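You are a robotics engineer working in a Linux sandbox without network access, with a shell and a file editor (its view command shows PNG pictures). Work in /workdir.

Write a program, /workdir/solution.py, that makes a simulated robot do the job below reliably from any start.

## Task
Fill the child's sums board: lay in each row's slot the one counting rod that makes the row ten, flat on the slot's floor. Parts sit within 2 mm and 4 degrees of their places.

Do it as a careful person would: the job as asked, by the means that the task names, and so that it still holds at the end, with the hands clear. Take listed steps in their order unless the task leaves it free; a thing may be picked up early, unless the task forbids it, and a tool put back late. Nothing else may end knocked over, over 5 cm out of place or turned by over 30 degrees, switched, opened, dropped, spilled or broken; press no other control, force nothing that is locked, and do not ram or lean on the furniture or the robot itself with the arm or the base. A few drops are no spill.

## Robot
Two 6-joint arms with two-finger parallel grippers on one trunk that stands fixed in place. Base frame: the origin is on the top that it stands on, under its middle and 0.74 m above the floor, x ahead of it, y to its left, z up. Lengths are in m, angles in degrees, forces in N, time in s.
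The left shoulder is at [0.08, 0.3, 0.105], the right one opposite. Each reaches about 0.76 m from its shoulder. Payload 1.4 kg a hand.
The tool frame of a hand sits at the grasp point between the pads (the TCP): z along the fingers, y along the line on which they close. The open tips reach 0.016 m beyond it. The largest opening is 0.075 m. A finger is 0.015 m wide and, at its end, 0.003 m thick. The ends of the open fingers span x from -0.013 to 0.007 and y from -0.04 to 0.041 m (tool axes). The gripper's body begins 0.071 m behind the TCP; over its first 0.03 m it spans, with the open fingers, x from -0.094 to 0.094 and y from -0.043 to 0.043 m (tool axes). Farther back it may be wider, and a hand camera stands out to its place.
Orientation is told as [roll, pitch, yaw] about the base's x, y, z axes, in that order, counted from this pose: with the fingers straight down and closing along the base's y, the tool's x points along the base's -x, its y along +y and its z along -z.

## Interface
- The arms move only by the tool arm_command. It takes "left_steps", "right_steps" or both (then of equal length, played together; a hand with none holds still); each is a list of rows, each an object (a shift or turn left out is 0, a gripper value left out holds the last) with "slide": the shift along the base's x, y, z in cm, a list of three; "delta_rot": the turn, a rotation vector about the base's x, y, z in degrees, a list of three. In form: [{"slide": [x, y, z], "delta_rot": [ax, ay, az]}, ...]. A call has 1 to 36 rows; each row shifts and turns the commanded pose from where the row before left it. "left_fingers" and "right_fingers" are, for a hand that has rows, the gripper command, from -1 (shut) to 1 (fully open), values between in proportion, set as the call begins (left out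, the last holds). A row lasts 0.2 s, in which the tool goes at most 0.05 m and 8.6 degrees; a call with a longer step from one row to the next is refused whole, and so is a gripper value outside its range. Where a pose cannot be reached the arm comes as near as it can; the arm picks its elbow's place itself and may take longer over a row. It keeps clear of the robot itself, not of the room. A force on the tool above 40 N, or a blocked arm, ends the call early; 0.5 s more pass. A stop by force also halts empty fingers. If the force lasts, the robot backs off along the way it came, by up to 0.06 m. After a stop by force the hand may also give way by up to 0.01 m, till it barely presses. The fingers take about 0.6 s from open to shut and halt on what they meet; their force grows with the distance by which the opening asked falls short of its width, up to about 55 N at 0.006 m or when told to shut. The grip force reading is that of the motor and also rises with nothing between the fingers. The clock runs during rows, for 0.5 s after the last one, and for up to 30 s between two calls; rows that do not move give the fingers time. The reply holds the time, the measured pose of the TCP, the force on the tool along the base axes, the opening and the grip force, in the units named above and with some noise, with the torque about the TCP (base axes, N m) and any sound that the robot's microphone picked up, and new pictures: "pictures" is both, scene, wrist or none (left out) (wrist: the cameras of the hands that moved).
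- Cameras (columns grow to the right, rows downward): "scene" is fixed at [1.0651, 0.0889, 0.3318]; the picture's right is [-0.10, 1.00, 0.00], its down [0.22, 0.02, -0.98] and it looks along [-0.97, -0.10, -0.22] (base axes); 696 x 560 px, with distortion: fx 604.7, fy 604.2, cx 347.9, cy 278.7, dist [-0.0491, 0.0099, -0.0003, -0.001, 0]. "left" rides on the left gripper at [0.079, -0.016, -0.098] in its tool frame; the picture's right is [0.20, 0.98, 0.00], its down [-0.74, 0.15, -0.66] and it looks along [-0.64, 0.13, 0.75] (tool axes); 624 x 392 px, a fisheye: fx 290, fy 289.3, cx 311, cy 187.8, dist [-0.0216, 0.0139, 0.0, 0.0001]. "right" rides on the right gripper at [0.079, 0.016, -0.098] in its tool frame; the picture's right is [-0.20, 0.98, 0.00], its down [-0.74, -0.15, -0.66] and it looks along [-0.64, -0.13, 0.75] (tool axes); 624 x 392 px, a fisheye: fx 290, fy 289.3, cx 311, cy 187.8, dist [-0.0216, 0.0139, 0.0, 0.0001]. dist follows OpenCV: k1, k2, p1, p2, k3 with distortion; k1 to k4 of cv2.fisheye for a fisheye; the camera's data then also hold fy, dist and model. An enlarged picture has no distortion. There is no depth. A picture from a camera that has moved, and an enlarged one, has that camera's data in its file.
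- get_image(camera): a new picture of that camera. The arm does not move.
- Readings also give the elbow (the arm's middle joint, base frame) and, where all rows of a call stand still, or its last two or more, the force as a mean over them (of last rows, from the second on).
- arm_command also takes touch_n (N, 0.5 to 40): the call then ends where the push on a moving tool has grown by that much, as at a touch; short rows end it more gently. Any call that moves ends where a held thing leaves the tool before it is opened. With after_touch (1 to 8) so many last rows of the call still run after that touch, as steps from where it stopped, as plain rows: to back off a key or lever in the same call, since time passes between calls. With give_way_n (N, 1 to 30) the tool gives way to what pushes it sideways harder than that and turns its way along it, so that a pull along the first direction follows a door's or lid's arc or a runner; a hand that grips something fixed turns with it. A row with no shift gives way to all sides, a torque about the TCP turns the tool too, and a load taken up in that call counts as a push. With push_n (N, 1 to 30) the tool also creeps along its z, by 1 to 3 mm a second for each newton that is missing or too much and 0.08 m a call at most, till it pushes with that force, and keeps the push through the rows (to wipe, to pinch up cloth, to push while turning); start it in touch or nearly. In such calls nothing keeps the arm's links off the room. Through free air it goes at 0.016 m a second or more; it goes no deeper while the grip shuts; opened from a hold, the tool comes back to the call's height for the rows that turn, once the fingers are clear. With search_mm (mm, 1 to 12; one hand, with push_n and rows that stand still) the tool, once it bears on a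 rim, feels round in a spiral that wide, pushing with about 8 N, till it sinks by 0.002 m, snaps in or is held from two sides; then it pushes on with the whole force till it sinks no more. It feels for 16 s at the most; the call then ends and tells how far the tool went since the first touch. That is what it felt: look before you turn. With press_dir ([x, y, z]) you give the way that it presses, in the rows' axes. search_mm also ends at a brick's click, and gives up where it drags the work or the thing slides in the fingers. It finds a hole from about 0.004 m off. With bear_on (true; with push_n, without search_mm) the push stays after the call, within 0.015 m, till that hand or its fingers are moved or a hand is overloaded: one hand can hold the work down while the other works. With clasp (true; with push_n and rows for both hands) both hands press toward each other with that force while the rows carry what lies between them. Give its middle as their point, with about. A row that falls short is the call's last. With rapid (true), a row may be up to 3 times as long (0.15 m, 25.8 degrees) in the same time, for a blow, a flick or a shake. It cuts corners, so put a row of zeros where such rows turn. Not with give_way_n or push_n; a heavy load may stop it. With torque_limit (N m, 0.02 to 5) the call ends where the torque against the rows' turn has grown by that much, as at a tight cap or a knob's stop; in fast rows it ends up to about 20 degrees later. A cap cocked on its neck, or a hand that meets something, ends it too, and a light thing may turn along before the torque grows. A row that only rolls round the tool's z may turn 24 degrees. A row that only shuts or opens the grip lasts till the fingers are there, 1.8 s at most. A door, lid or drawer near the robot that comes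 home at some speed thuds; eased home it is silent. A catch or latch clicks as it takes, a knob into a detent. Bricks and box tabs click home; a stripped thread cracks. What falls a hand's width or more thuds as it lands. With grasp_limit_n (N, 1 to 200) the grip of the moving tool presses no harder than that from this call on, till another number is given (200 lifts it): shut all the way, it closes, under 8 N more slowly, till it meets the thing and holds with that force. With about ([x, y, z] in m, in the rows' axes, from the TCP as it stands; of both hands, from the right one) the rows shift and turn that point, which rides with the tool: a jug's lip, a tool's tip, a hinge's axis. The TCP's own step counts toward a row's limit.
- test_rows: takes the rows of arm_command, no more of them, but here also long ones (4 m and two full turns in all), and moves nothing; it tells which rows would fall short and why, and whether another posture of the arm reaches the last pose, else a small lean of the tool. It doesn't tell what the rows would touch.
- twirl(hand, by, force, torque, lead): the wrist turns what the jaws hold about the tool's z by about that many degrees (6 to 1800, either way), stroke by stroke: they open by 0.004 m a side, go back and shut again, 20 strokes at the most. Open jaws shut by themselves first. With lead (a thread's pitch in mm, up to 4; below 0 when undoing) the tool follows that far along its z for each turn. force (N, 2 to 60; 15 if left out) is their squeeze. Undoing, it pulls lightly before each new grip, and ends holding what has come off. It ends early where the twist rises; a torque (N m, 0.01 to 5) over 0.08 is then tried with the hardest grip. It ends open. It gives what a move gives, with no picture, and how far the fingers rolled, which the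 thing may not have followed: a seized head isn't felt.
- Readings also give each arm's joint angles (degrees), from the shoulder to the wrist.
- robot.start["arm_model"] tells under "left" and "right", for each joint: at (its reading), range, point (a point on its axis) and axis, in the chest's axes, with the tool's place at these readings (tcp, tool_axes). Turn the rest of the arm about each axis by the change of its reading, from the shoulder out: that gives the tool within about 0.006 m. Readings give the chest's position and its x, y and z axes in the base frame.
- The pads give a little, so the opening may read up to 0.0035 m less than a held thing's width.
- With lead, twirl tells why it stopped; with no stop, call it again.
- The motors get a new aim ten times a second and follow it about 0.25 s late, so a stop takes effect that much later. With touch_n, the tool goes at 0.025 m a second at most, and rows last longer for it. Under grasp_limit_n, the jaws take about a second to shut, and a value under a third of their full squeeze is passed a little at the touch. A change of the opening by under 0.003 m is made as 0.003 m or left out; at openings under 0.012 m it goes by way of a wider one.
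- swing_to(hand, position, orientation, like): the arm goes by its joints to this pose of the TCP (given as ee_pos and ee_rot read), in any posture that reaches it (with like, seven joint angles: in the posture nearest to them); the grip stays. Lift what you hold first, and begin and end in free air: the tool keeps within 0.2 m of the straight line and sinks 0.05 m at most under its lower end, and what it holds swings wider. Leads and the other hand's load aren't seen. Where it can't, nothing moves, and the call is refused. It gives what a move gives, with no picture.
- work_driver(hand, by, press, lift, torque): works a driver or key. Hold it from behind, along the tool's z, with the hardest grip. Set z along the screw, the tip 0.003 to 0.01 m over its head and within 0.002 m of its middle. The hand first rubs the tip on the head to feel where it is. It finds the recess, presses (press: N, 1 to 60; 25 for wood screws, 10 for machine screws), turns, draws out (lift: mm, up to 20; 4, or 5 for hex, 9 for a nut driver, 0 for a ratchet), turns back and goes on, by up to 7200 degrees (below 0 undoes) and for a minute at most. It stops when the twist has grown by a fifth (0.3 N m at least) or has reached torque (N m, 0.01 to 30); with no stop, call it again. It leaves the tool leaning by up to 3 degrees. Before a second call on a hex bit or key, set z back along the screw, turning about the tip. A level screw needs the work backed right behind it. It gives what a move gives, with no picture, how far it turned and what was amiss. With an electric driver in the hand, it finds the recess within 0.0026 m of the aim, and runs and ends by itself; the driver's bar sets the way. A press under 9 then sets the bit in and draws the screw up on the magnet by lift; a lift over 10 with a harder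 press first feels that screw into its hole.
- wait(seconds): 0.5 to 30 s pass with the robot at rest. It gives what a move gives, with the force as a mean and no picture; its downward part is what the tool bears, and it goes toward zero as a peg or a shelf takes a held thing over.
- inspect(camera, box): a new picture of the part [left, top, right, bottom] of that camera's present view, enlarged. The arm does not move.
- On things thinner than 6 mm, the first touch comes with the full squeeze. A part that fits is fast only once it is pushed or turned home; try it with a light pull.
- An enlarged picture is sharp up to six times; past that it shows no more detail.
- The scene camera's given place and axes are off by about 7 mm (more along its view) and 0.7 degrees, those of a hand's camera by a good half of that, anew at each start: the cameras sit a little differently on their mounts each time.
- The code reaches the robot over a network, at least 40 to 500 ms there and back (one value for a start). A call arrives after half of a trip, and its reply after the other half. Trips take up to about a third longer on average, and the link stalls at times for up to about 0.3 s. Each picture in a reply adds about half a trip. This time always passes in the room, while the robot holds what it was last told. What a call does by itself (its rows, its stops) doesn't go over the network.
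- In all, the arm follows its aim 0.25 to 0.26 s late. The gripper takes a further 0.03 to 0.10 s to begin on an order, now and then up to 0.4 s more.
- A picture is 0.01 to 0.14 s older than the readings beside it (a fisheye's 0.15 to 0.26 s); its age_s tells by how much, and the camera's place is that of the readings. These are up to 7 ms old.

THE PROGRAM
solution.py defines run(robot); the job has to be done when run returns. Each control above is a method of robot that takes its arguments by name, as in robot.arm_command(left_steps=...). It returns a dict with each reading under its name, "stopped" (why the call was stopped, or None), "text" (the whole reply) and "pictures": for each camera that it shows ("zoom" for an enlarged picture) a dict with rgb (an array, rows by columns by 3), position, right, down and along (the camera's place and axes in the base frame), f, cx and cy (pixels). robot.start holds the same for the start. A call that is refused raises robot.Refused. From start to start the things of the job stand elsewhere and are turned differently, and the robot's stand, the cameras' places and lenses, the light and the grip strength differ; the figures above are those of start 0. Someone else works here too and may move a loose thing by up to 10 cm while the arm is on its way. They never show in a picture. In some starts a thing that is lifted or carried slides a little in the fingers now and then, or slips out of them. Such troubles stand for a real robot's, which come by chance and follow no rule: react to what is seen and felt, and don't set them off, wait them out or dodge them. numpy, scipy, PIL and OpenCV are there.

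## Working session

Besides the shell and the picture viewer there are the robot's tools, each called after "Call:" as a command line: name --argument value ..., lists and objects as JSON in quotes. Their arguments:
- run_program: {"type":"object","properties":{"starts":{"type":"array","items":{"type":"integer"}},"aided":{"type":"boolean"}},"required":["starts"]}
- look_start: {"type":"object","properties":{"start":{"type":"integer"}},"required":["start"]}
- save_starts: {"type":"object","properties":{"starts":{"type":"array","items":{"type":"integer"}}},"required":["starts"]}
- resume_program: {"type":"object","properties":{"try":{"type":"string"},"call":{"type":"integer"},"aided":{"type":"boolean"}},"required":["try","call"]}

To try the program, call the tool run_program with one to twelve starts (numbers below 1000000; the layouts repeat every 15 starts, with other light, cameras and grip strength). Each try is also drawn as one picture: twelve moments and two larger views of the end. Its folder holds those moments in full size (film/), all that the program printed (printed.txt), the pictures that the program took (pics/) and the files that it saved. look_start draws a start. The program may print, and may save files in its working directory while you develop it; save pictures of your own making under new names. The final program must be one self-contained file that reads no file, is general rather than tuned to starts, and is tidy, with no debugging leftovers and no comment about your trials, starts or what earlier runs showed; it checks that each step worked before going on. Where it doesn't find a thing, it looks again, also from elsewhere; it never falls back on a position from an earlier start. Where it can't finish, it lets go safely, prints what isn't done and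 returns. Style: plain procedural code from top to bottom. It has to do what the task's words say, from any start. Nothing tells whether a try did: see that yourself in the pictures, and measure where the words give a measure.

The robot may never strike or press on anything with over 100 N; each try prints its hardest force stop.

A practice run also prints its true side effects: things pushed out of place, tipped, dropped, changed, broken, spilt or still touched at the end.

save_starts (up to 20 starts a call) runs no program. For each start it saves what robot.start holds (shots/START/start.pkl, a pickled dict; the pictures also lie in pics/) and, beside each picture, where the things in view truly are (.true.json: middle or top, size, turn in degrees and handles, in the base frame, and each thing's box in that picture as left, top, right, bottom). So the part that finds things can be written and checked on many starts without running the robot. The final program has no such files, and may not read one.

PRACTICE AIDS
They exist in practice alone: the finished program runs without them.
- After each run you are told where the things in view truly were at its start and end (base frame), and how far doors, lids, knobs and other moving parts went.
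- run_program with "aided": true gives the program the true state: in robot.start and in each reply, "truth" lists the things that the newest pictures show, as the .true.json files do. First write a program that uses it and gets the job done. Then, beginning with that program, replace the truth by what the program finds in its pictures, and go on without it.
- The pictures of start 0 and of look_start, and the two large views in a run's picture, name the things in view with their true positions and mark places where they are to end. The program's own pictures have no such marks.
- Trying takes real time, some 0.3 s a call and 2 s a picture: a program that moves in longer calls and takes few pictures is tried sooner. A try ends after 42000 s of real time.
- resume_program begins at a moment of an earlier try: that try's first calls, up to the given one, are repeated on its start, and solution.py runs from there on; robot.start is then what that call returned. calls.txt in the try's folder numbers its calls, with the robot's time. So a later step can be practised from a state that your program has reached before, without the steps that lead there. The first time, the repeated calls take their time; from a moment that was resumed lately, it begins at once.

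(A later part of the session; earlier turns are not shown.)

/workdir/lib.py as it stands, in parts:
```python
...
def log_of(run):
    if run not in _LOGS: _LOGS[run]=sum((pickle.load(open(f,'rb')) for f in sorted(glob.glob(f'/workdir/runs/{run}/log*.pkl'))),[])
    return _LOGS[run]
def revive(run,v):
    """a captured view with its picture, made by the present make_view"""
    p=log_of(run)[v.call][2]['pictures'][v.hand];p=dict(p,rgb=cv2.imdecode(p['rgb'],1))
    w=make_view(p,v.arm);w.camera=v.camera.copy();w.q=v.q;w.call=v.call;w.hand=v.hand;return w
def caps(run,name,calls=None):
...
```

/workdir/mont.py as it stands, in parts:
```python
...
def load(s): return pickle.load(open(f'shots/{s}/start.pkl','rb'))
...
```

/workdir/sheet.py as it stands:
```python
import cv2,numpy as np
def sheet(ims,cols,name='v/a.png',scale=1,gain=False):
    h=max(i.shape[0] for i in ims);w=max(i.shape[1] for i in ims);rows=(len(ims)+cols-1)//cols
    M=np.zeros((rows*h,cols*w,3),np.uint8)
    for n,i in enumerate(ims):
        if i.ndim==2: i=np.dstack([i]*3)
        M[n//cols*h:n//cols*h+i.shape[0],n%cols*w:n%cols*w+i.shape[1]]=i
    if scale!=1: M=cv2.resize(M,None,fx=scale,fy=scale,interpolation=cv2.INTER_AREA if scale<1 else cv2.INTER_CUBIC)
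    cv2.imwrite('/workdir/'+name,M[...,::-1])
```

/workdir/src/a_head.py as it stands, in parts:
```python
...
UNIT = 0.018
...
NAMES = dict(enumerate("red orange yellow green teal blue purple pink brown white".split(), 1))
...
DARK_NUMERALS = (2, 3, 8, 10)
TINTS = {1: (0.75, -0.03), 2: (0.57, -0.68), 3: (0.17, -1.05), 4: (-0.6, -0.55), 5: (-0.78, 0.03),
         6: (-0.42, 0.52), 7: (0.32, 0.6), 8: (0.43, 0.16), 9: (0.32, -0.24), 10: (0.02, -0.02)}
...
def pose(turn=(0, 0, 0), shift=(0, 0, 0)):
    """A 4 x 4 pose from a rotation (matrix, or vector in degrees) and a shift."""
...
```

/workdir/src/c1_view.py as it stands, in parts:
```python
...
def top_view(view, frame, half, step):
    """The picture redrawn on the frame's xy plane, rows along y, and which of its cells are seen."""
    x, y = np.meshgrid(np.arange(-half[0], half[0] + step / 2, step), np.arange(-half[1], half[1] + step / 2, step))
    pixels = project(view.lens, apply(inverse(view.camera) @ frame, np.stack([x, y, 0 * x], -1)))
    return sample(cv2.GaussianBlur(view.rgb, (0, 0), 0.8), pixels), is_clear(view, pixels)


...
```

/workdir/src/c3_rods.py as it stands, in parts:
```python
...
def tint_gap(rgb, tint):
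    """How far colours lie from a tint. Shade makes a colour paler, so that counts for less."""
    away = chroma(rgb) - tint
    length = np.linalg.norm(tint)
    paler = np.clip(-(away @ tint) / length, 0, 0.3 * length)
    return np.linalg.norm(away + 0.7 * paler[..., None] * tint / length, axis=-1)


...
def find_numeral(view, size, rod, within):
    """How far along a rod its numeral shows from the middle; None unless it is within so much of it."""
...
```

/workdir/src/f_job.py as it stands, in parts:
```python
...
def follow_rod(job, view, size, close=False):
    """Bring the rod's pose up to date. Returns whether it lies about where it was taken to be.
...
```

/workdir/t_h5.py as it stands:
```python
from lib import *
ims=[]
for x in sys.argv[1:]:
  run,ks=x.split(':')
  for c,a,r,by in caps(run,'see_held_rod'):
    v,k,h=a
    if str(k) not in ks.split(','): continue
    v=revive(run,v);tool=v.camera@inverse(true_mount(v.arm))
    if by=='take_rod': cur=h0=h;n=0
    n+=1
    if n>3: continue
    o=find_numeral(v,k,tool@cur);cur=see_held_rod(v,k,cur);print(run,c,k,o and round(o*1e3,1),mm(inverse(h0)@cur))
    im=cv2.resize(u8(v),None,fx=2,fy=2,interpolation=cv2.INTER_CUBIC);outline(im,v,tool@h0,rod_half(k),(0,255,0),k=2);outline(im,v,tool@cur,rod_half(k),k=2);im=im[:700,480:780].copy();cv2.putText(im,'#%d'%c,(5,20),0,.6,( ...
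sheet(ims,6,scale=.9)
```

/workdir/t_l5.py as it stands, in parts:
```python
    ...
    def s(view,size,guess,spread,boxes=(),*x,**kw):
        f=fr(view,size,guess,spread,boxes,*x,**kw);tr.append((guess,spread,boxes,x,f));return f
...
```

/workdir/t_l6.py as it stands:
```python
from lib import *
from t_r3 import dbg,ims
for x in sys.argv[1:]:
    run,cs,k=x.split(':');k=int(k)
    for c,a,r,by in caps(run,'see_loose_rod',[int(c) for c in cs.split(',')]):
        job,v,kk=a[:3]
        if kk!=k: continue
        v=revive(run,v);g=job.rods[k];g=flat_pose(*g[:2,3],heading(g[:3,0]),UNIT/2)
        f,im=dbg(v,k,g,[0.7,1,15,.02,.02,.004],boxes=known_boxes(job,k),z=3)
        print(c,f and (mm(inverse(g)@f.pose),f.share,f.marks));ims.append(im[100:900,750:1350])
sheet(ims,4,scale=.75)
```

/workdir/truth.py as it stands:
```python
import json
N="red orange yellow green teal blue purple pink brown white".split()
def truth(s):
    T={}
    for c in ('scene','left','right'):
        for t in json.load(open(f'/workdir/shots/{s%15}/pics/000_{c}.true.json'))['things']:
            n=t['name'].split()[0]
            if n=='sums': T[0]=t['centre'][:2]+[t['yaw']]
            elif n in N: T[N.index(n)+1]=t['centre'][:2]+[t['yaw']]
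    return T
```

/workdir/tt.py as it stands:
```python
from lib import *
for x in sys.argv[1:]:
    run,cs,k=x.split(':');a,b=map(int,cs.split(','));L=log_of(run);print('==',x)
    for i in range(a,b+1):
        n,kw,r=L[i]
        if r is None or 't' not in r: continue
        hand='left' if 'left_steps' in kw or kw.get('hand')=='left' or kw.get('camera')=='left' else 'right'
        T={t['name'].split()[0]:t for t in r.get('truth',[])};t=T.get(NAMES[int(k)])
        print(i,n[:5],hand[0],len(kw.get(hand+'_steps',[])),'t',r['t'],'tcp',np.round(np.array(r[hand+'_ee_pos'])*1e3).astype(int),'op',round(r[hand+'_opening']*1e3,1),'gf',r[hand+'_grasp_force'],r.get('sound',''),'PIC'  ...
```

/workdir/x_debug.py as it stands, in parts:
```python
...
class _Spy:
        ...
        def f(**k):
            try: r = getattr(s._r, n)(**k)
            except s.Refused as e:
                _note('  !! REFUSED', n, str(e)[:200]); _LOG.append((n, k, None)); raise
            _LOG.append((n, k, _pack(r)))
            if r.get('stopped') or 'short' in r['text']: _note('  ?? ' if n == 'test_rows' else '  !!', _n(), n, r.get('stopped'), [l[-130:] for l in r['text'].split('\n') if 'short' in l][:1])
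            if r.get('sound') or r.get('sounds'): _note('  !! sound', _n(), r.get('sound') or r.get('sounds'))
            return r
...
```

```bash
cd /workdir && export OMP_NUM_THREADS=1; cat > t_lag2.py <<'E'
import pickle,numpy as np
np.set_printoptions(precision=2,suppress=True,linewidth=200)
R=[r for r in pickle.load(open('lag.pkl','rb')) if r['pic'] and not r['stop'] and r['z']<.1 and len(r['Q'])<14]
for j in (0,1,2,3):
    D=[]
    for r in R:
        d=r['Q'][-1,j]-r['Q'][0,j];m=r['q1'][j]-r['q0'][j];s=np.sign(d)
        steps=np.diff(r['Q'][:,j])*s
        if m*s>.15 and steps.min()>-.02: D.append((hash((r['run'],r['h']))%1000,s,(r['Q'][-1,j]-r['q1'][j])*s,abs(m),r['rad'],steps[-2],steps[-3],steps.max(),len(steps)))
    D=np.array(D);res=D[:,2].copy();mu=[]
    for k in np.unique(D[:,0]):
        for s in(-1,1):
            m=(D[:,0]==k)&(D[:,1]==s)
            if m.sum(): res[m]-=D[m,2].mean()
        if (D[:,0]==k).sum()>20: mu.append(D[D[:,0]==k,2].mean())
    print('J',j,'n',len(D),'mean -/+',D[D[:,1]<0,2].mean().round(2),D[D[:,1]>0,2].mean().round(2),'per-arm',np.sort(mu),'sd',res.std().round(2))
    for nm,c,ed in(('moved',3,(0,.5,1,2,4,20)),('rad',4,(0,.25,.35,.45,.7)),('maxstep',7,(0,.4,.8,1.2,1.8,9))):
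        print('   ',nm,' | '.join('%.2f-%.2f n%d %.2f±%.2f'%(a,b,m.sum(),res[m].mean(),res[m].std()) for a,b in zip(ed,ed[1:]) if (m:=(D[:,c]>=a)&(D[:,c]<b)).sum()>3))
E
python t_lag2.py
```

```text
J 0 n 507 mean -/+ 0.21 0.22 per-arm [0.15 0.16 0.17 0.18 0.2  0.21 0.24 0.27 0.28] sd 0.17
    moved 0.00-0.50 n149 -0.07±0.14 | 0.50-1.00 n114 -0.01±0.17 | 1.00-2.00 n97 -0.02±0.15 | 2.00-4.00 n45 0.10±0.21 | 4.00-20.00 n62 0.10±0.15
    rad 0.00-0.25 n144 -0.01±0.23 | 0.25-0.35 n168 0.01±0.16 | 0.35-0.45 n147 0.00±0.14 | 0.45-0.70 n48 -0.01±0.11
    maxstep 0.00-0.40 n209 -0.08±0.15 | 0.40-0.80 n113 0.01±0.16 | 0.80-1.20 n82 0.07±0.17 | 1.20-1.80 n27 0.11±0.16 | 1.80-9.00 n76 0.07±0.15
J 1 n 697 mean -/+ 0.86 0.54 per-arm [0.57 0.58 0.63 0.65 0.65 0.69 0.71 0.71 0.74 0.74 0.76] sd 0.3
    moved 0.00-0.50 n39 0.07±0.25 | 0.50-1.00 n77 0.10±0.24 | 1.00-2.00 n239 -0.03±0.26 | 2.00-4.00 n218 -0.01±0.31 | 4.00-20.00 n92 -0.03±0.43
    rad 0.00-0.25 n224 -0.18±0.24 | 0.25-0.35 n252 0.02±0.22 | 0.35-0.45 n171 0.16±0.27 | 0.45-0.70 n50 0.17±0.53
    maxstep 0.00-0.40 n146 -0.01±0.23 | 0.40-0.80 n130 -0.12±0.26 | 0.80-1.20 n138 0.04±0.38 | 1.20-1.80 n166 0.02±0.29 | 1.80-9.00 n117 0.08±0.29
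J 2 n 789 mean -/+ 0.63 0.42 per-arm [0.1  0.39 0.44 0.45 0.46 0.47 0.51 0.54 0.54 0.56 0.56 0.57 0.57 0.58 0.66] sd 0.39
    moved 0.00-0.50 n15 0.06±0.34 | 0.50-1.00 n39 -0.17±0.76 | 1.00-2.00 n34 -0.21±0.36 | 2.00-4.00 n169 0.00±0.29 | 4.00-20.00 n493 0.03±0.36
    rad 0.00-0.25 n222 0.06±0.24 | 0.25-0.35 n283 0.00±0.27 | 0.35-0.45 n228 -0.01±0.40 | 0.45-0.70 n56 -0.23±0.90
    maxstep 0.00-0.40 n23 -0.15±0.34 | 0.40-0.80 n149 -0.07±0.46 | 0.80-1.20 n169 -0.02±0.35 | 1.20-1.80 n143 0.00±0.33 | 1.80-9.00 n304 0.06±0.40
J 3 n 794 mean -/+ 0.6 0.66 per-arm [0.5  0.54 0.55 0.57 0.61 0.61 0.62 0.63 0.65 0.65 0.65 0.66 0.66 0.7  0.7  0.71] sd 0.29
    moved 0.00-0.50 n22 -0.19±0.27 | 0.50-1.00 n34 -0.18±0.32 | 1.00-2.00 n21 -0.17±0.46 | 2.00-4.00 n43 -0.04±0.35 | 4.00-20.00 n669 0.02±0.27
    rad 0.00-0.25 n229 0.04±0.21 | 0.25-0.35 n275 0.01±0.25 | 0.35-0.45 n233 -0.03±0.32 | 0.45-0.70 n57 -0.06±0.50
    maxstep 0.00-0.40 n33 -0.22±0.41 | 0.40-0.80 n39 -0.13±0.34 | 0.80-1.20 n215 0.00±0.28 | 1.20-1.80 n181 -0.01±0.28 | 1.80-9.00 n326 0.04±0.26
```

```bash
cd /workdir && export OMP_NUM_THREADS=1; sed -e "s/steps\[-2\],/r['q1'][2],/" -e "s/(('moved',3.*/(('elbow',5,(0,15,20,25,30,35,40,50,60,80,100,180)),):/" t_lag2.py > t_lag3.py; python t_lag3.py | cut -c1-330; python - <<'E'
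import pickle,numpy as np
R=pickle.load(open('/workdir/lag.pkl','rb'))
from collections import Counter
print([(r['i'],r['q1'][2]) for r in R if r['run']=='015_start20' and 13<r['i']<27])
d={}
for r in R:
    if r['z']<.06 and r['q1'][2]<50: d.setdefault(r['run'],[]).append((r['i'],round(r['q1'][2])))
for k,v in d.items(): print(k,v[::3])
m=pickle.load(open('/workdir/shots/0/start.pkl','rb'))['arm_model']['left'];print(m['range'],m['at'],m['point'])
E
```

```text
J 0 n 507 mean -/+ 0.21 0.22 per-arm [0.15 0.16 0.17 0.18 0.2  0.21 0.24 0.27 0.28] sd 0.17
    elbow 30.00-35.00 n4 0.01±0.07 | 35.00-40.00 n4 0.06±0.07 | 40.00-50.00 n16 -0.00±0.09 | 50.00-60.00 n15 -0.01±0.11 | 60.00-80.00 n60 -0.03±0.11 | 80.00-100.00 n119 0.02±0.14 | 100.00-180.00 n286 -0.00±0.20
J 1 n 697 mean -/+ 0.86 0.54 per-arm [0.57 0.58 0.63 0.65 0.65 0.69 0.71 0.71 0.74 0.74 0.76] sd 0.3
    elbow 35.00-40.00 n4 0.24±0.37 | 40.00-50.00 n22 0.33±0.37 | 50.00-60.00 n16 0.29±0.35 | 60.00-80.00 n66 0.18±0.25 | 80.00-100.00 n153 0.12±0.23 | 100.00-180.00 n429 -0.10±0.24
J 2 n 789 mean -/+ 0.63 0.42 per-arm [0.1  0.39 0.44 0.45 0.46 0.47 0.51 0.54 0.54 0.56 0.56 0.57 0.57 0.58 0.66] sd 0.39
    elbow 30.00-35.00 n4 -0.30±1.52 | 35.00-40.00 n4 -0.22±0.84 | 40.00-50.00 n23 -0.16±0.79 | 50.00-60.00 n24 -0.14±0.50 | 60.00-80.00 n95 0.02±0.40 | 80.00-100.00 n194 -0.01±0.33 | 100.00-180.00 n442 0.03±0.25
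J 3 n 794 mean -/+ 0.6 0.66 per-arm [0.5  0.54 0.55 0.57 0.61 0.61 0.62 0.63 0.65 0.65 0.65 0.66 0.66 0.7  0.7  0.71] sd 0.29
    elbow 30.00-35.00 n4 -0.01±0.83 | 35.00-40.00 n6 -0.04±0.45 | 40.00-50.00 n23 -0.19±0.52 | 50.00-60.00 n27 -0.11±0.32 | 60.00-80.00 n98 0.02±0.32 | 80.00-100.00 n188 -0.03±0.28 | 100.00-180.00 n445 0.02±0.23
[(14, np.float64(34.9)), (15, np.float64(50.1)), (16, np.float64(49.8)), (17, np.float64(51.1)), (18, np.float64(49.5)), (19, np.float64(50.2)), (20, np.float64(36.2)), (22, np.float64(28.9)), (23, np.float64(29.8)), (24, np.float64(34.6)), (25, np.float64(33.9)), (26, np.float64(37.5))]
014_start1 [(74, 47)]
014_start11 [(200, 38)]
014_start13 [(76, 38)]
014_start3 [(49, 31), (52, 36)]
014_start9 [(130, 41)]
015_start17 [(83, 45)]
015_start19 [(78, 48)]
015_start20 [(16, 50), (24, 35), (27, 38), (57, 46), (131, 50)]
[[-148.0, 173.0], [-88.0, 118.0], [0.0, 0.0], [2.0, 175.0], [-88.0, 88.0], [2.0, 178.0], [-118.0, 118.0]] [0.58, 25.12, 0.0, 73.94, 81.09, 89.39, 0.56] [[0.06, 0.3, -0.0409], [0.08, 0.2998, 0.0], [0.08, 0.2998, 0.0], [0.1921, 0.2986, 0.2391], [0.4435, 0.2961, 0.2597], [0.4828, 0.2957, 0.1856], [0.4432, 0.2958, 0.1504]]
```

```bash
cd /workdir && export OMP_NUM_THREADS=1; (python replay.py 015_start17 015_start19 & python replay.py 015_start20; wait); python t_l5.py 015_start17:13:10 014_start10:126:3; python tt.py 014_start10:120,134:3 015_start17:1,17:10 | cut -c1-150
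```

```text
DIVERGED 138 arm_command swing_to
015_start20 290
DIVERGED 149 swing_to arm_command
015_start17 301
DIVERGED 277 arm_command swing_to
015_start19 431
015_start17 13 10 follow_rod old None new None 33
== 014_start10:120,134:3
120 arm_c r 9 t 456.4 tcp [191  45  34] op 17.2 gf 54.0   
121 arm_c r 3 t 458.3 tcp [191  46  34] op 26.1 gf 0.0   
122 arm_c r 4 t 460.1 tcp [191  44  64] op 26.1 gf 0.0   
123 arm_c r 5 t 462.0 tcp [191  43  94] op 32.0 gf 0.1  PIC (array([ 24, 148,   9]), 107.0, 0, [0.0, 0.018])
124 arm_c r 28 t 471.1 tcp [ 288 -305  416] op 32.0 gf 0.0   
126 arm_c l 28 t 478.2 tcp [ 28 158  71] op 32.0 gf 0.1  PIC (array([119, 153,   9]), 106.0, 0, [0.0, 0.018])
127 arm_c l 3 t 480.2 tcp [ 29 158  71] op 32.0 gf 0.0   
128 arm_c l 6 t 482.5 tcp [ 30 160 120] op 32.0 gf 0.1   
129 arm_c l 22 t 488.0 tcp [ 83  51 208] op 74.6 gf 0.1  PIC (array([119, 153,   9]), 106.0, 0, [0.0, 0.018])
130 arm_c l 22 t 495.9 tcp [292 303 420] op 74.6 gf 0.1   
132 arm_c r 36 t 504.7 tcp [112 162  79] op 32.0 gf 0.1   
133 arm_c r 3 t 506.2 tcp [105 163  75] op 32.0 gf 0.0  PIC (array([119, 153,   9]), 106.0, 0, [0.0, 0.018])
134 arm_c r 6 t 508.9 tcp [114 155  54] op 32.0 gf 0.1  PIC (array([119, 153,   9]), 106.0, 0, [0.0, 0.018])
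== 015_start17:1,17:10
1 arm_c r 16 t 4.4 tcp [ 288 -304  414] op 75.0 gf 0.1   
2 arm_c l 21 t 9.5 tcp [269 298 202] op 75.0 gf 0.1  PIC (array([227, -19,   9]), 52.0, 0, [0.0, 0.018])
3 arm_c l 9 t 13.6 tcp [242 192 198] op 75.0 gf 0.2  PIC (array([227, -19,   9]), 52.0, 0, [0.0, 0.018])
4 arm_c l 9 t 17.6 tcp [164 117 205] op 75.0 gf 0.1  PIC (array([227, -19,   9]), 52.0, 0, [0.0, 0.018])
5 arm_c l 20 t 23.8 tcp [290 304 417] op 75.0 gf 0.1   
6 arm_c r 14 t 27.4 tcp [ 275 -297  198] op 75.0 gf 0.0  PIC (array([227, -19,   9]), 52.0, 0, [0.0, 0.018])
7 arm_c r 10 t 31.4 tcp [ 240 -195  205] op 75.0 gf 0.1  PIC (array([227, -19,   9]), 52.0, 0, [0.0, 0.018])
8 arm_c r 9 t 35.3 tcp [ 166 -112  202] op 75.0 gf 0.2  PIC (array([227, -19,   9]), 52.0, 0, [0.0, 0.018])
9 arm_c r 20 t 44.9 tcp [ 287 -304  413] op 75.0 gf 0.1   
10 arm_c l 14 t 48.6 tcp [383 302 193] op 75.0 gf 0.0  PIC (array([227, -19,   9]), 52.0, 0, [0.0, 0.018])
11 arm_c l 3 t 52.9 tcp [383 302 192] op 32.1 gf 0.1   
13 arm_c l 36 t 61.3 tcp [244   3  67] op 32.1 gf 0.0  PIC (array([ 221, -114,    9]), 52.0, 0, [0.0, 0.018])
14 arm_c l 3 t 64.8 tcp [244   3  67] op 32.1 gf 0.0   
15 arm_c l 6 t 66.8 tcp [243   3 113] op 32.1 gf 0.1   
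16 arm_c l 16 t 71.0 tcp [142 -14 198] op 75.0 gf 0.1  PIC (array([ 221, -114,    9]), 52.0, 0, [0.0, 0.018])
17 arm_c l 3 t 75.7 tcp [142 -13 199] op 31.8 gf 0.1   Traceback (most recent call last):
  File "/workdir/t_l5.py", line 25, in <module>
    for c in cs.split(','): explain(run,int(c),int(k))
                            ~~~~~~~^^^^^^^^^^^^^^^^^^^
  File "/workdir/t_l5.py", line 17, in explain
    n+=bool(x);o=find_numeral(v,k,g)
                 ~~~~~~~~~~~~^^^^^^^
TypeError: find_numeral() missing 1 required positional argument: 'within'
```

View /workdir/v/a.png

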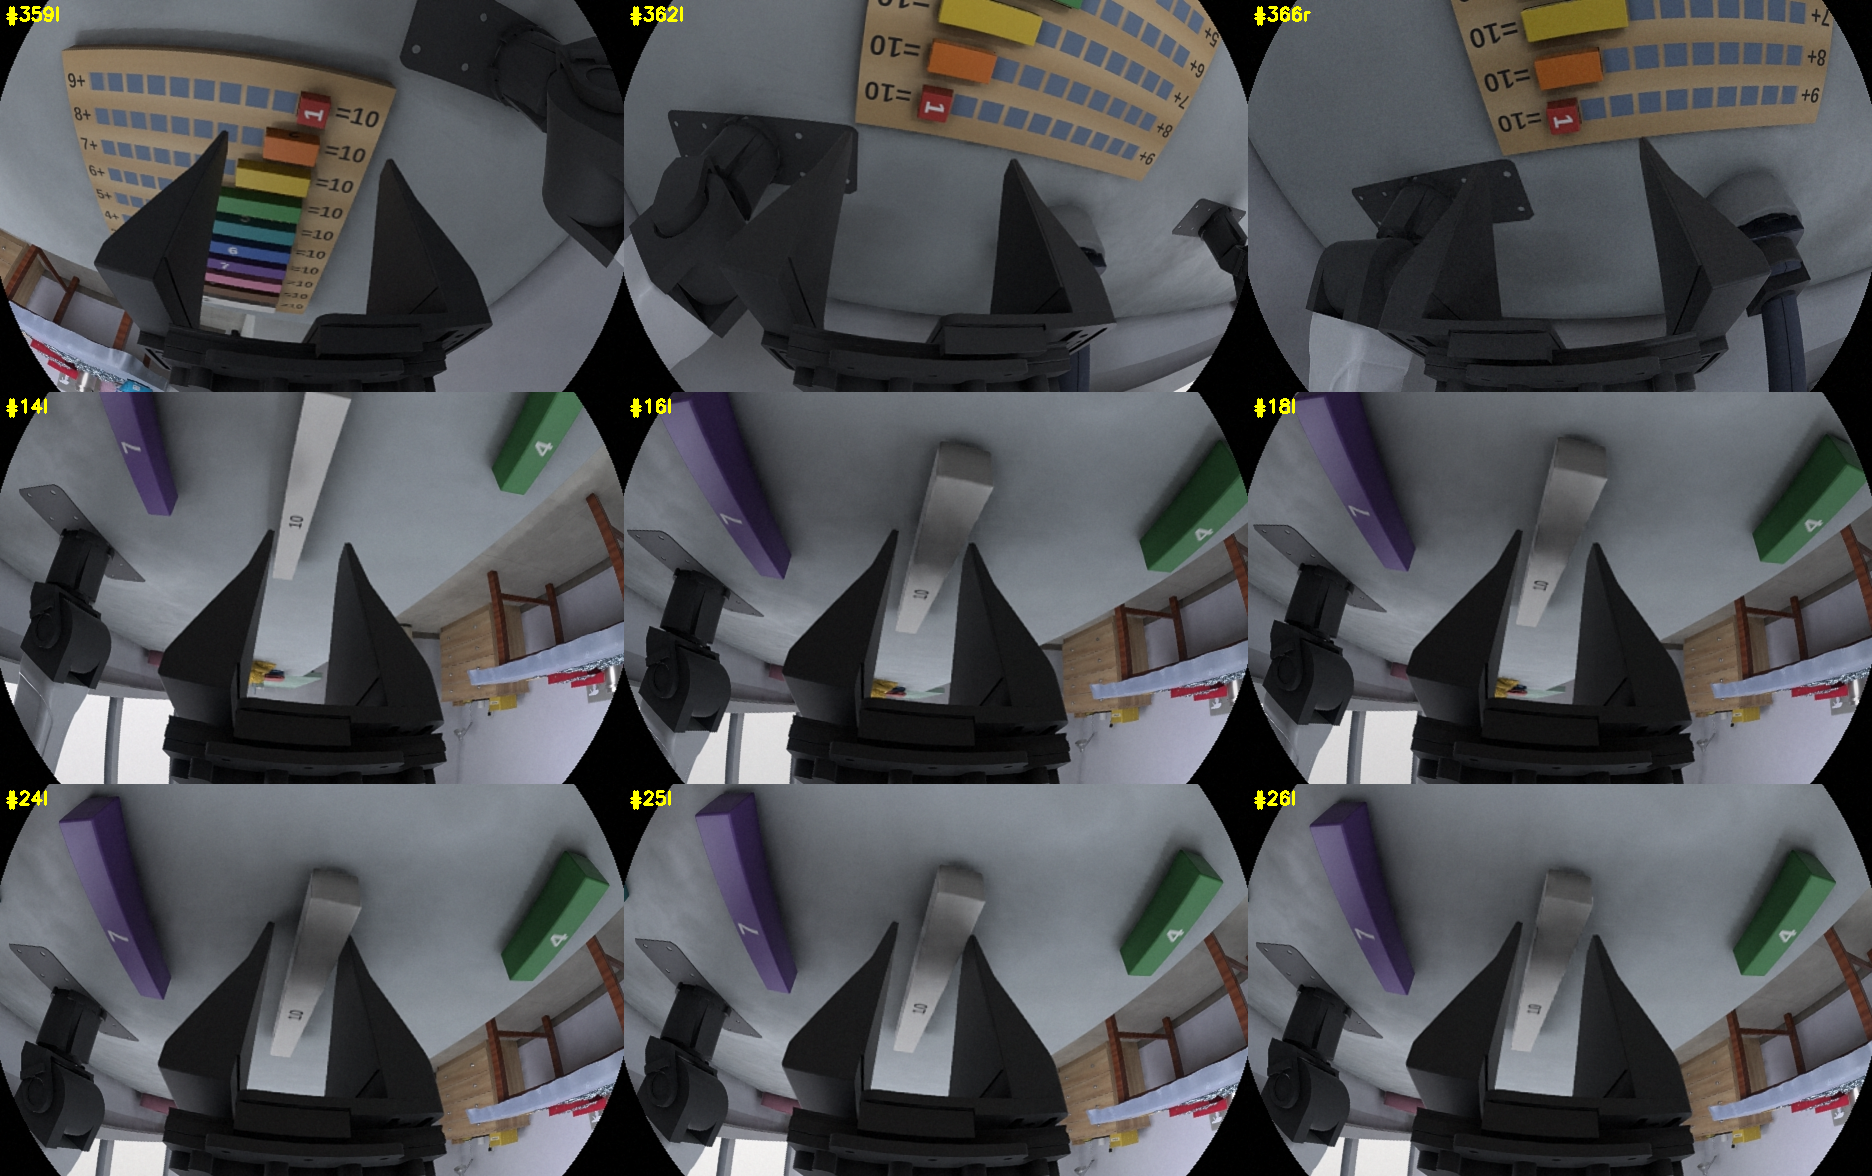

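```bash
cd /workdir && export OMP_NUM_THREADS=1; sed -i 's/find_numeral(v,k,g)/find_numeral(v,k,g,1)/' t_l5.py t_l6.py; sed -i 's/find_numeral(v,k,tool@cur)/find_numeral(v,k,tool@cur,1)/' t_h5.py; cat > t_n6.py <<'E'
from lib import *
from multiprocessing import Pool
def one(run):
  out=[];L=log_of(run)
  for c,a,r,by in caps(run,'follow_rod'):
    job,v,k=a[:3];v=revive(run,v)
    if by=='set_down': continue
    job.lost={};job.empty_places=[]
    follow_rod(job,v,k,by=='reach_down')
    if k not in job.rods: continue
    if by=='take_rod':
        t=[t['tilt'] for t in L[v.call][2].get('truth',[]) if t['name'].startswith(NAMES[k])]
        out.append(f' |{k}#{c}'+(f' T{t[0]}' if t and t[0]>3 else '')+':')
    o=find_numeral(v,k,job.rods[k],.005)
    out.append('.' if o is None else 'N')
  return run+''.join(out)
if __name__=='__main__':
  cv2.setNumThreads(1)
  for t in Pool(2).map(one,[f[5:-4] for f in sorted(glob.glob('caps/%s.pkl'%sys.argv[1]))],1): print(t)
E
python t_n6.py '*'
```

```text
012_start2 |10#13:.... |9#29:NNN |8#43:.N. |7#58:NNN |6#83:NNNN |5#99:NNN |4#113:NNN |3#126:NNN |2#139:NNN |1#153:NNNN
013_start5 |10#20:NNN |10#50:N... |9#78:NNNN |8#92:... |7#105:NNN |6#119:NNN |5#132:NNN |4#147:NNN |3#162:NNN |2#177:NNN |1#192:NNN
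013_start6 |10#18:.... |9#38:NNN |8#53:..N |7#68:NNN |6#82:NNN |5#97:NNN |4#110:NNN |3#126:NNN |2#139:NNN |1#153:NNN
013_start7 |10#15:NNN |9#33:NNN |8#50:N.. |7#65:NNN |6#79:NNN |5#92:NNN |4#106:NNN |3#122:NNN |2#135:NNN |1#149:NNN
014_start0 |10#16:NNN |9#31:NNN |8#45:... |7#61:NNN |6#75:NNN |5#89:NNN |4#102:NNN |3#115:NNNN |2#130:NNN |1#144:NNN
014_start1 |10#14:... |9#28:NNN |9#39:NNN |9#59:NNN |8#73:NNN |8#84:NNNN |7#100:NNN |6#114:NNN |5#127:NNN |4#140:NNNN |3#154:NNN |2#167:NNNN |1#181:NNN
014_start10 |10#15:... |9#34:NNNN |8#49:... |7#63:NNN |6#79:NNN |5#97:NNN |4#110:NNN |3#133:NNN |2#148:NNN |1#162:NNN
014_start11 |10#18:NNN |9#34:NNN |8#51:.NN |7#65:NNN |6#79:NNN |5#92:NNNN |4#107:NNN |3#122:NNN |2#135:NNN |2#152 T90:N |2#180 T90:. |2#199 T90:... |1#205:N.N |2#220 T90:. |2#245 T90:N |2#270 T90:. |2#298 T90:. |2#322 T90:. |2#351 T90:.
014_start12 |10#18:... |9#34:NNNN |8#49:... |7#63:NNN |6#77:NNN |5#90:NNNN |4#106:NNN |3#123:NN. |2#136:NNN |1#150:NNN
014_start13 |10#15:... |9#31:NNN |9#52:NNN |8#67:NNNNN |8#75:NNN |7#89:NNN |6#103:NNN |5#118:NNN |4#132:NNN |3#145:NNN |2#158:NNN |1#178:NNN
014_start3 |10#15:N... |9#30:NNN |8#48:.... |7#64:NNN |6#77:NNNN |5#94:NNN |4#108:NNN |3#121:NNN |2#135:NNN |1#148:NN.
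014_start9 |10#19:... |9#35:NNN |8#50:NNN |7#64:NNN |6#78:NNN |5#116:NN. |4#129:NNN |3#143:NN. |2#156:NNN |1#169:NNN
015_start17 |10#19:... |10#34 T180:... |9#48:NNN |9#63 T26:N |9#66 T26:N |9#69 T26:NNN |8#82:... |8#97:NNN |7#111:NNNN |7#126 T90:. |7#128 T90:... |6#141:NNN
015_start19 |10#14:... |10#28 T174:.... |9#47:NNN |9#62:... |8#77:NNN |8#91 T90:..... |8#111 T90:... |7#125:NNN |7#140 T90:... |6#155:NNN |6#168 T90:... |5#182:NNN |5#196 T5:NNN |4#209:NNN |4#224 T24:N |4#226 T24:NNNN |3#241:NNN |3#255 T90:... |2#268:NNNN
015_start20 |10#14:NNNNN |10#22:NNNNN |10#32:NN.N |10#47:NNN |9#62:NNN |9#76 T89:. |9#79 T89:... |8#94:... |8#108 T86:. |8#110 T86:.. |8#115 T86:... |7#128:NNNNN
```

```bash
cd /workdir && export OMP_NUM_THREADS=1; cat > t_n7.py <<'E'
from lib import *
from multiprocessing import Pool
def one(run):
  out=[];L=log_of(run)
  for c,a,r,by in caps(run,'follow_rod'):
    job,v,k=a[:3];v=revive(run,v)
    if by=='set_down' or (run=='014_start11' and c>140 and k==2): continue
    job.lost={};job.empty_places=[]
    follow_rod(job,v,k,by=='reach_down')
    if k not in job.rods: continue
    t=[t['tilt'] for t in L[v.call][2].get('truth',[]) if t['name'].startswith(NAMES[k])]
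    rgb,seen=top_view(v,job.rods[k]@pose(shift=(0,0,UNIT/2)),(k*UNIT/2+.012,.005),.0005)
    out.append((run,c,k,by,t[0]<45,rgb,seen))
  return out
if __name__=='__main__':
  cv2.setNumThreads(1)
  pickle.dump(sum(Pool(2).map(one,[f[5:-4] for f in sorted(glob.glob('caps/*.pkl'))],1),[]),open('n7.pkl','wb'))
E
python t_n7.py; cat > t_n8.py <<'E'
from lib import *
R=pickle.load(open('n7.pkl','rb'));ims=[]
for run,c,size,by,up,rgb,seen in R:
    if size not in(8,10) or by!='take_rod': continue
    step, reach = 0.0005, size * UNIT / 2 + 0.012
    ink = -np.log(rgb.max(-1) + 8) if size in DARK_NUMERALS else np.log(rgb.min(-1) + 8)
    ink = ndimage.gaussian_filter(ink, 1)
    strokes = (ink - ndimage.grey_opening(ink, size=(1, 25))).mean(0)
    on_rod = (seen & (tint_gap(rgb, np.array(TINTS[size])) < 0.35)).mean(0) > 0.2
    on_rod = ndimage.binary_erosion(ndimage.binary_closing(on_rod, np.ones(25)), np.ones(7))
    strokes = np.maximum(strokes - np.median(strokes), 0) * on_rod
    total = ndimage.gaussian_filter1d(strokes, 7)
    places = np.arange(len(total)) * step - reach
    mid=np.abs(places)<.005
    im=np.zeros((21,409,3),np.uint8);im[:,:rgb.shape[1]]=np.clip(rgb*seen[...,None],0,255);im=cv2.resize(im,None,fx=2,fy=2)
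    im=np.r_[im,np.zeros((18,818,3),np.uint8)]
    cv2.putText(im,f'{run} #{c} up{up} mid {total[mid].max():.3f} other {total[np.abs(places)>.016].max():.3f} on {on_rod[mid].all()}',(5,56),0,.45,(255,255,0),1);ims.append(im)
sheet(ims,2)
E
python t_n8.py
```

```text
multiprocessing.pool.RemoteTraceback: 
"""
Traceback (most recent call last):
  File "/workdir/t_n7.py", line 13, in one
    out.append((run,c,k,by,t[0]<45,rgb,seen))
                           ~^^^
IndexError: list index out of range
"""

The above exception was the direct cause of the following exception:

Traceback (most recent call last):
  File "/workdir/t_n7.py", line 17, in <module>
    pickle.dump(sum(Pool(2).map(one,[f[5:-4] for f in sorted(glob.glob('caps/*.pkl'))],1),[]),open('n7.pkl','wb'))
                    ~~~~~~~~~~~^^^^^^^^^^^^^^^^^^^^^^^^^^^^^^^^^^^^^^^^^^^^^^^^^^^^^^^^^^
IndexError: list index out of range
Traceback (most recent call last):
  File "/workdir/t_n8.py", line 2, in <module>
    R=pickle.load(open('n7.pkl','rb'));ims=[]
                  ~~~~^^^^^^^^^^^^^^^
FileNotFoundError: [Errno 2] No such file or directory: 'n7.pkl'
```

View /workdir/v/a.png

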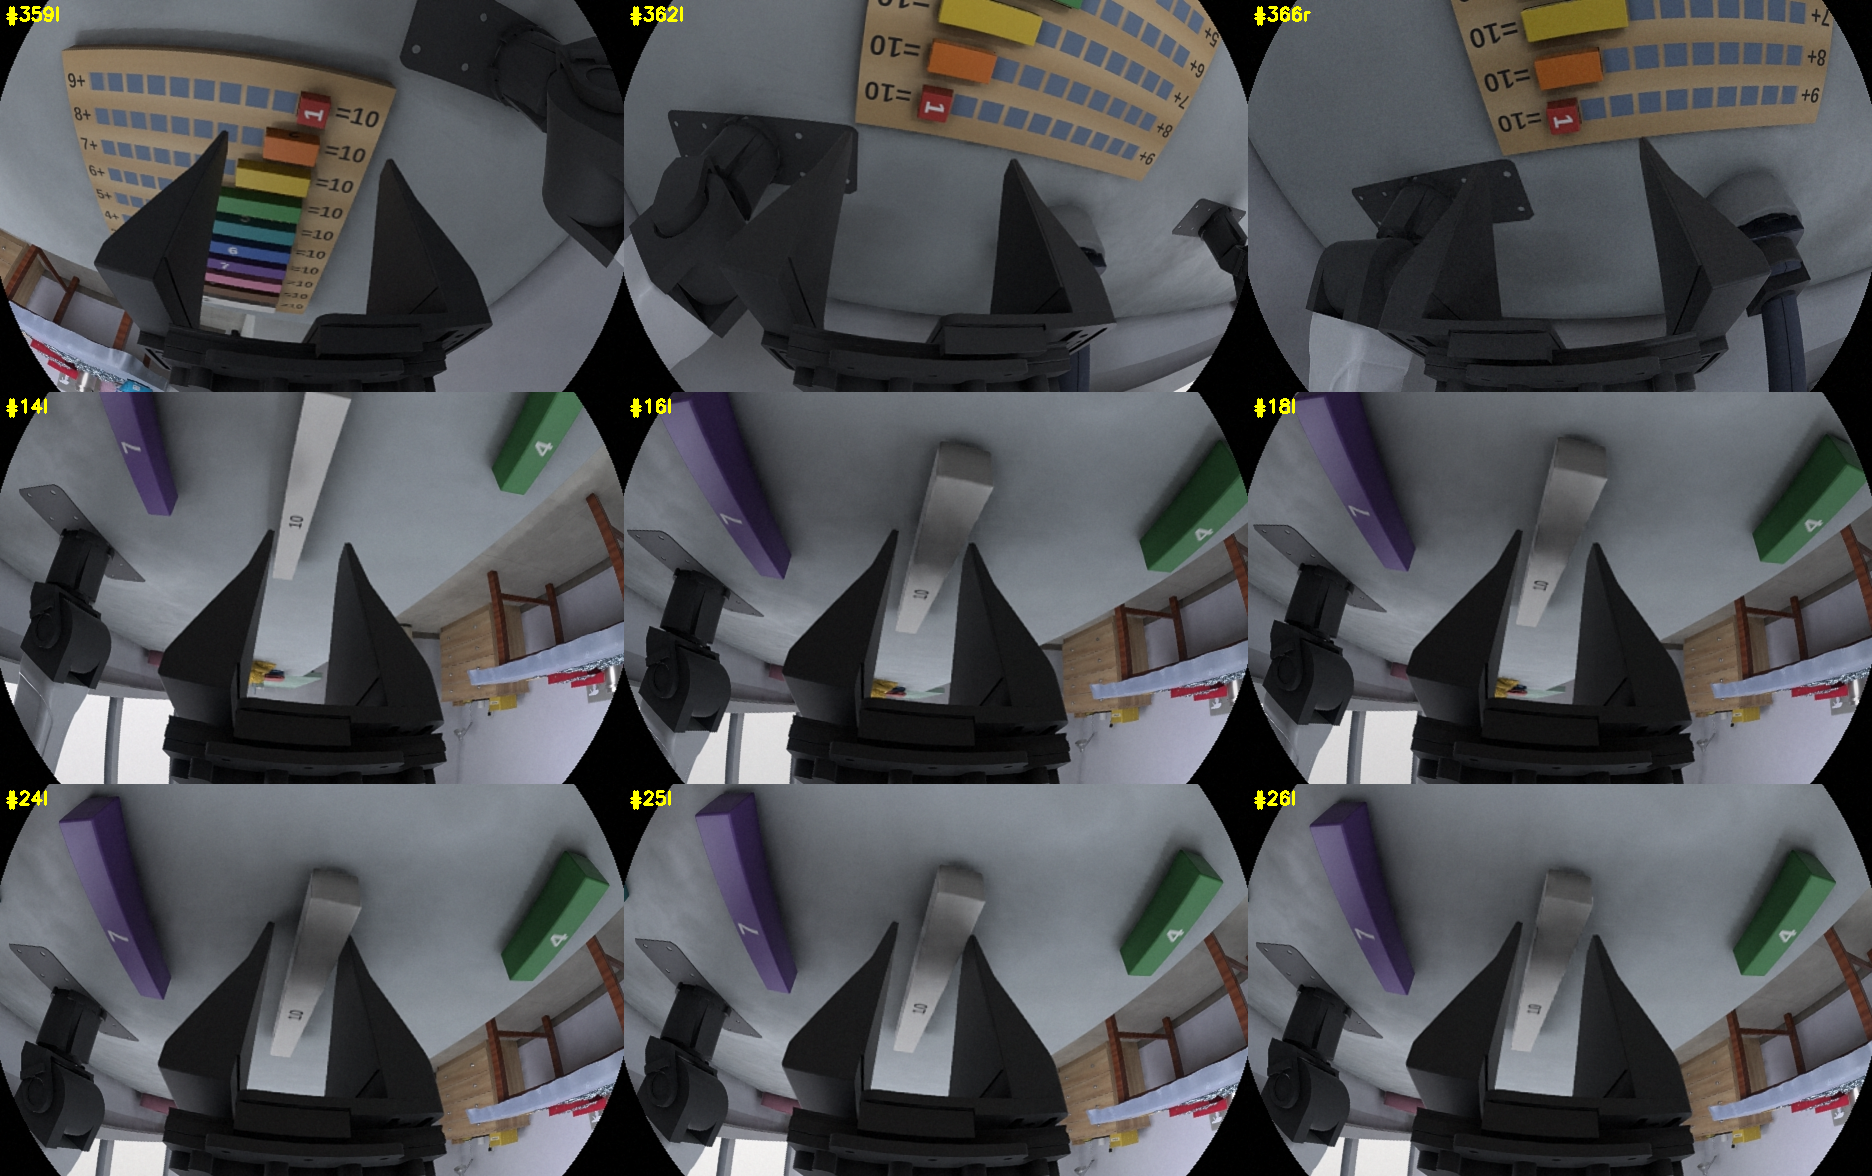

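```bash
cd /workdir && export OMP_NUM_THREADS=1; sed -i 's/t\[0\]<45/(t+[0])[0]<45/' t_n7.py; python t_n7.py && python t_n8.py && echo ok
```

```text
ok
```

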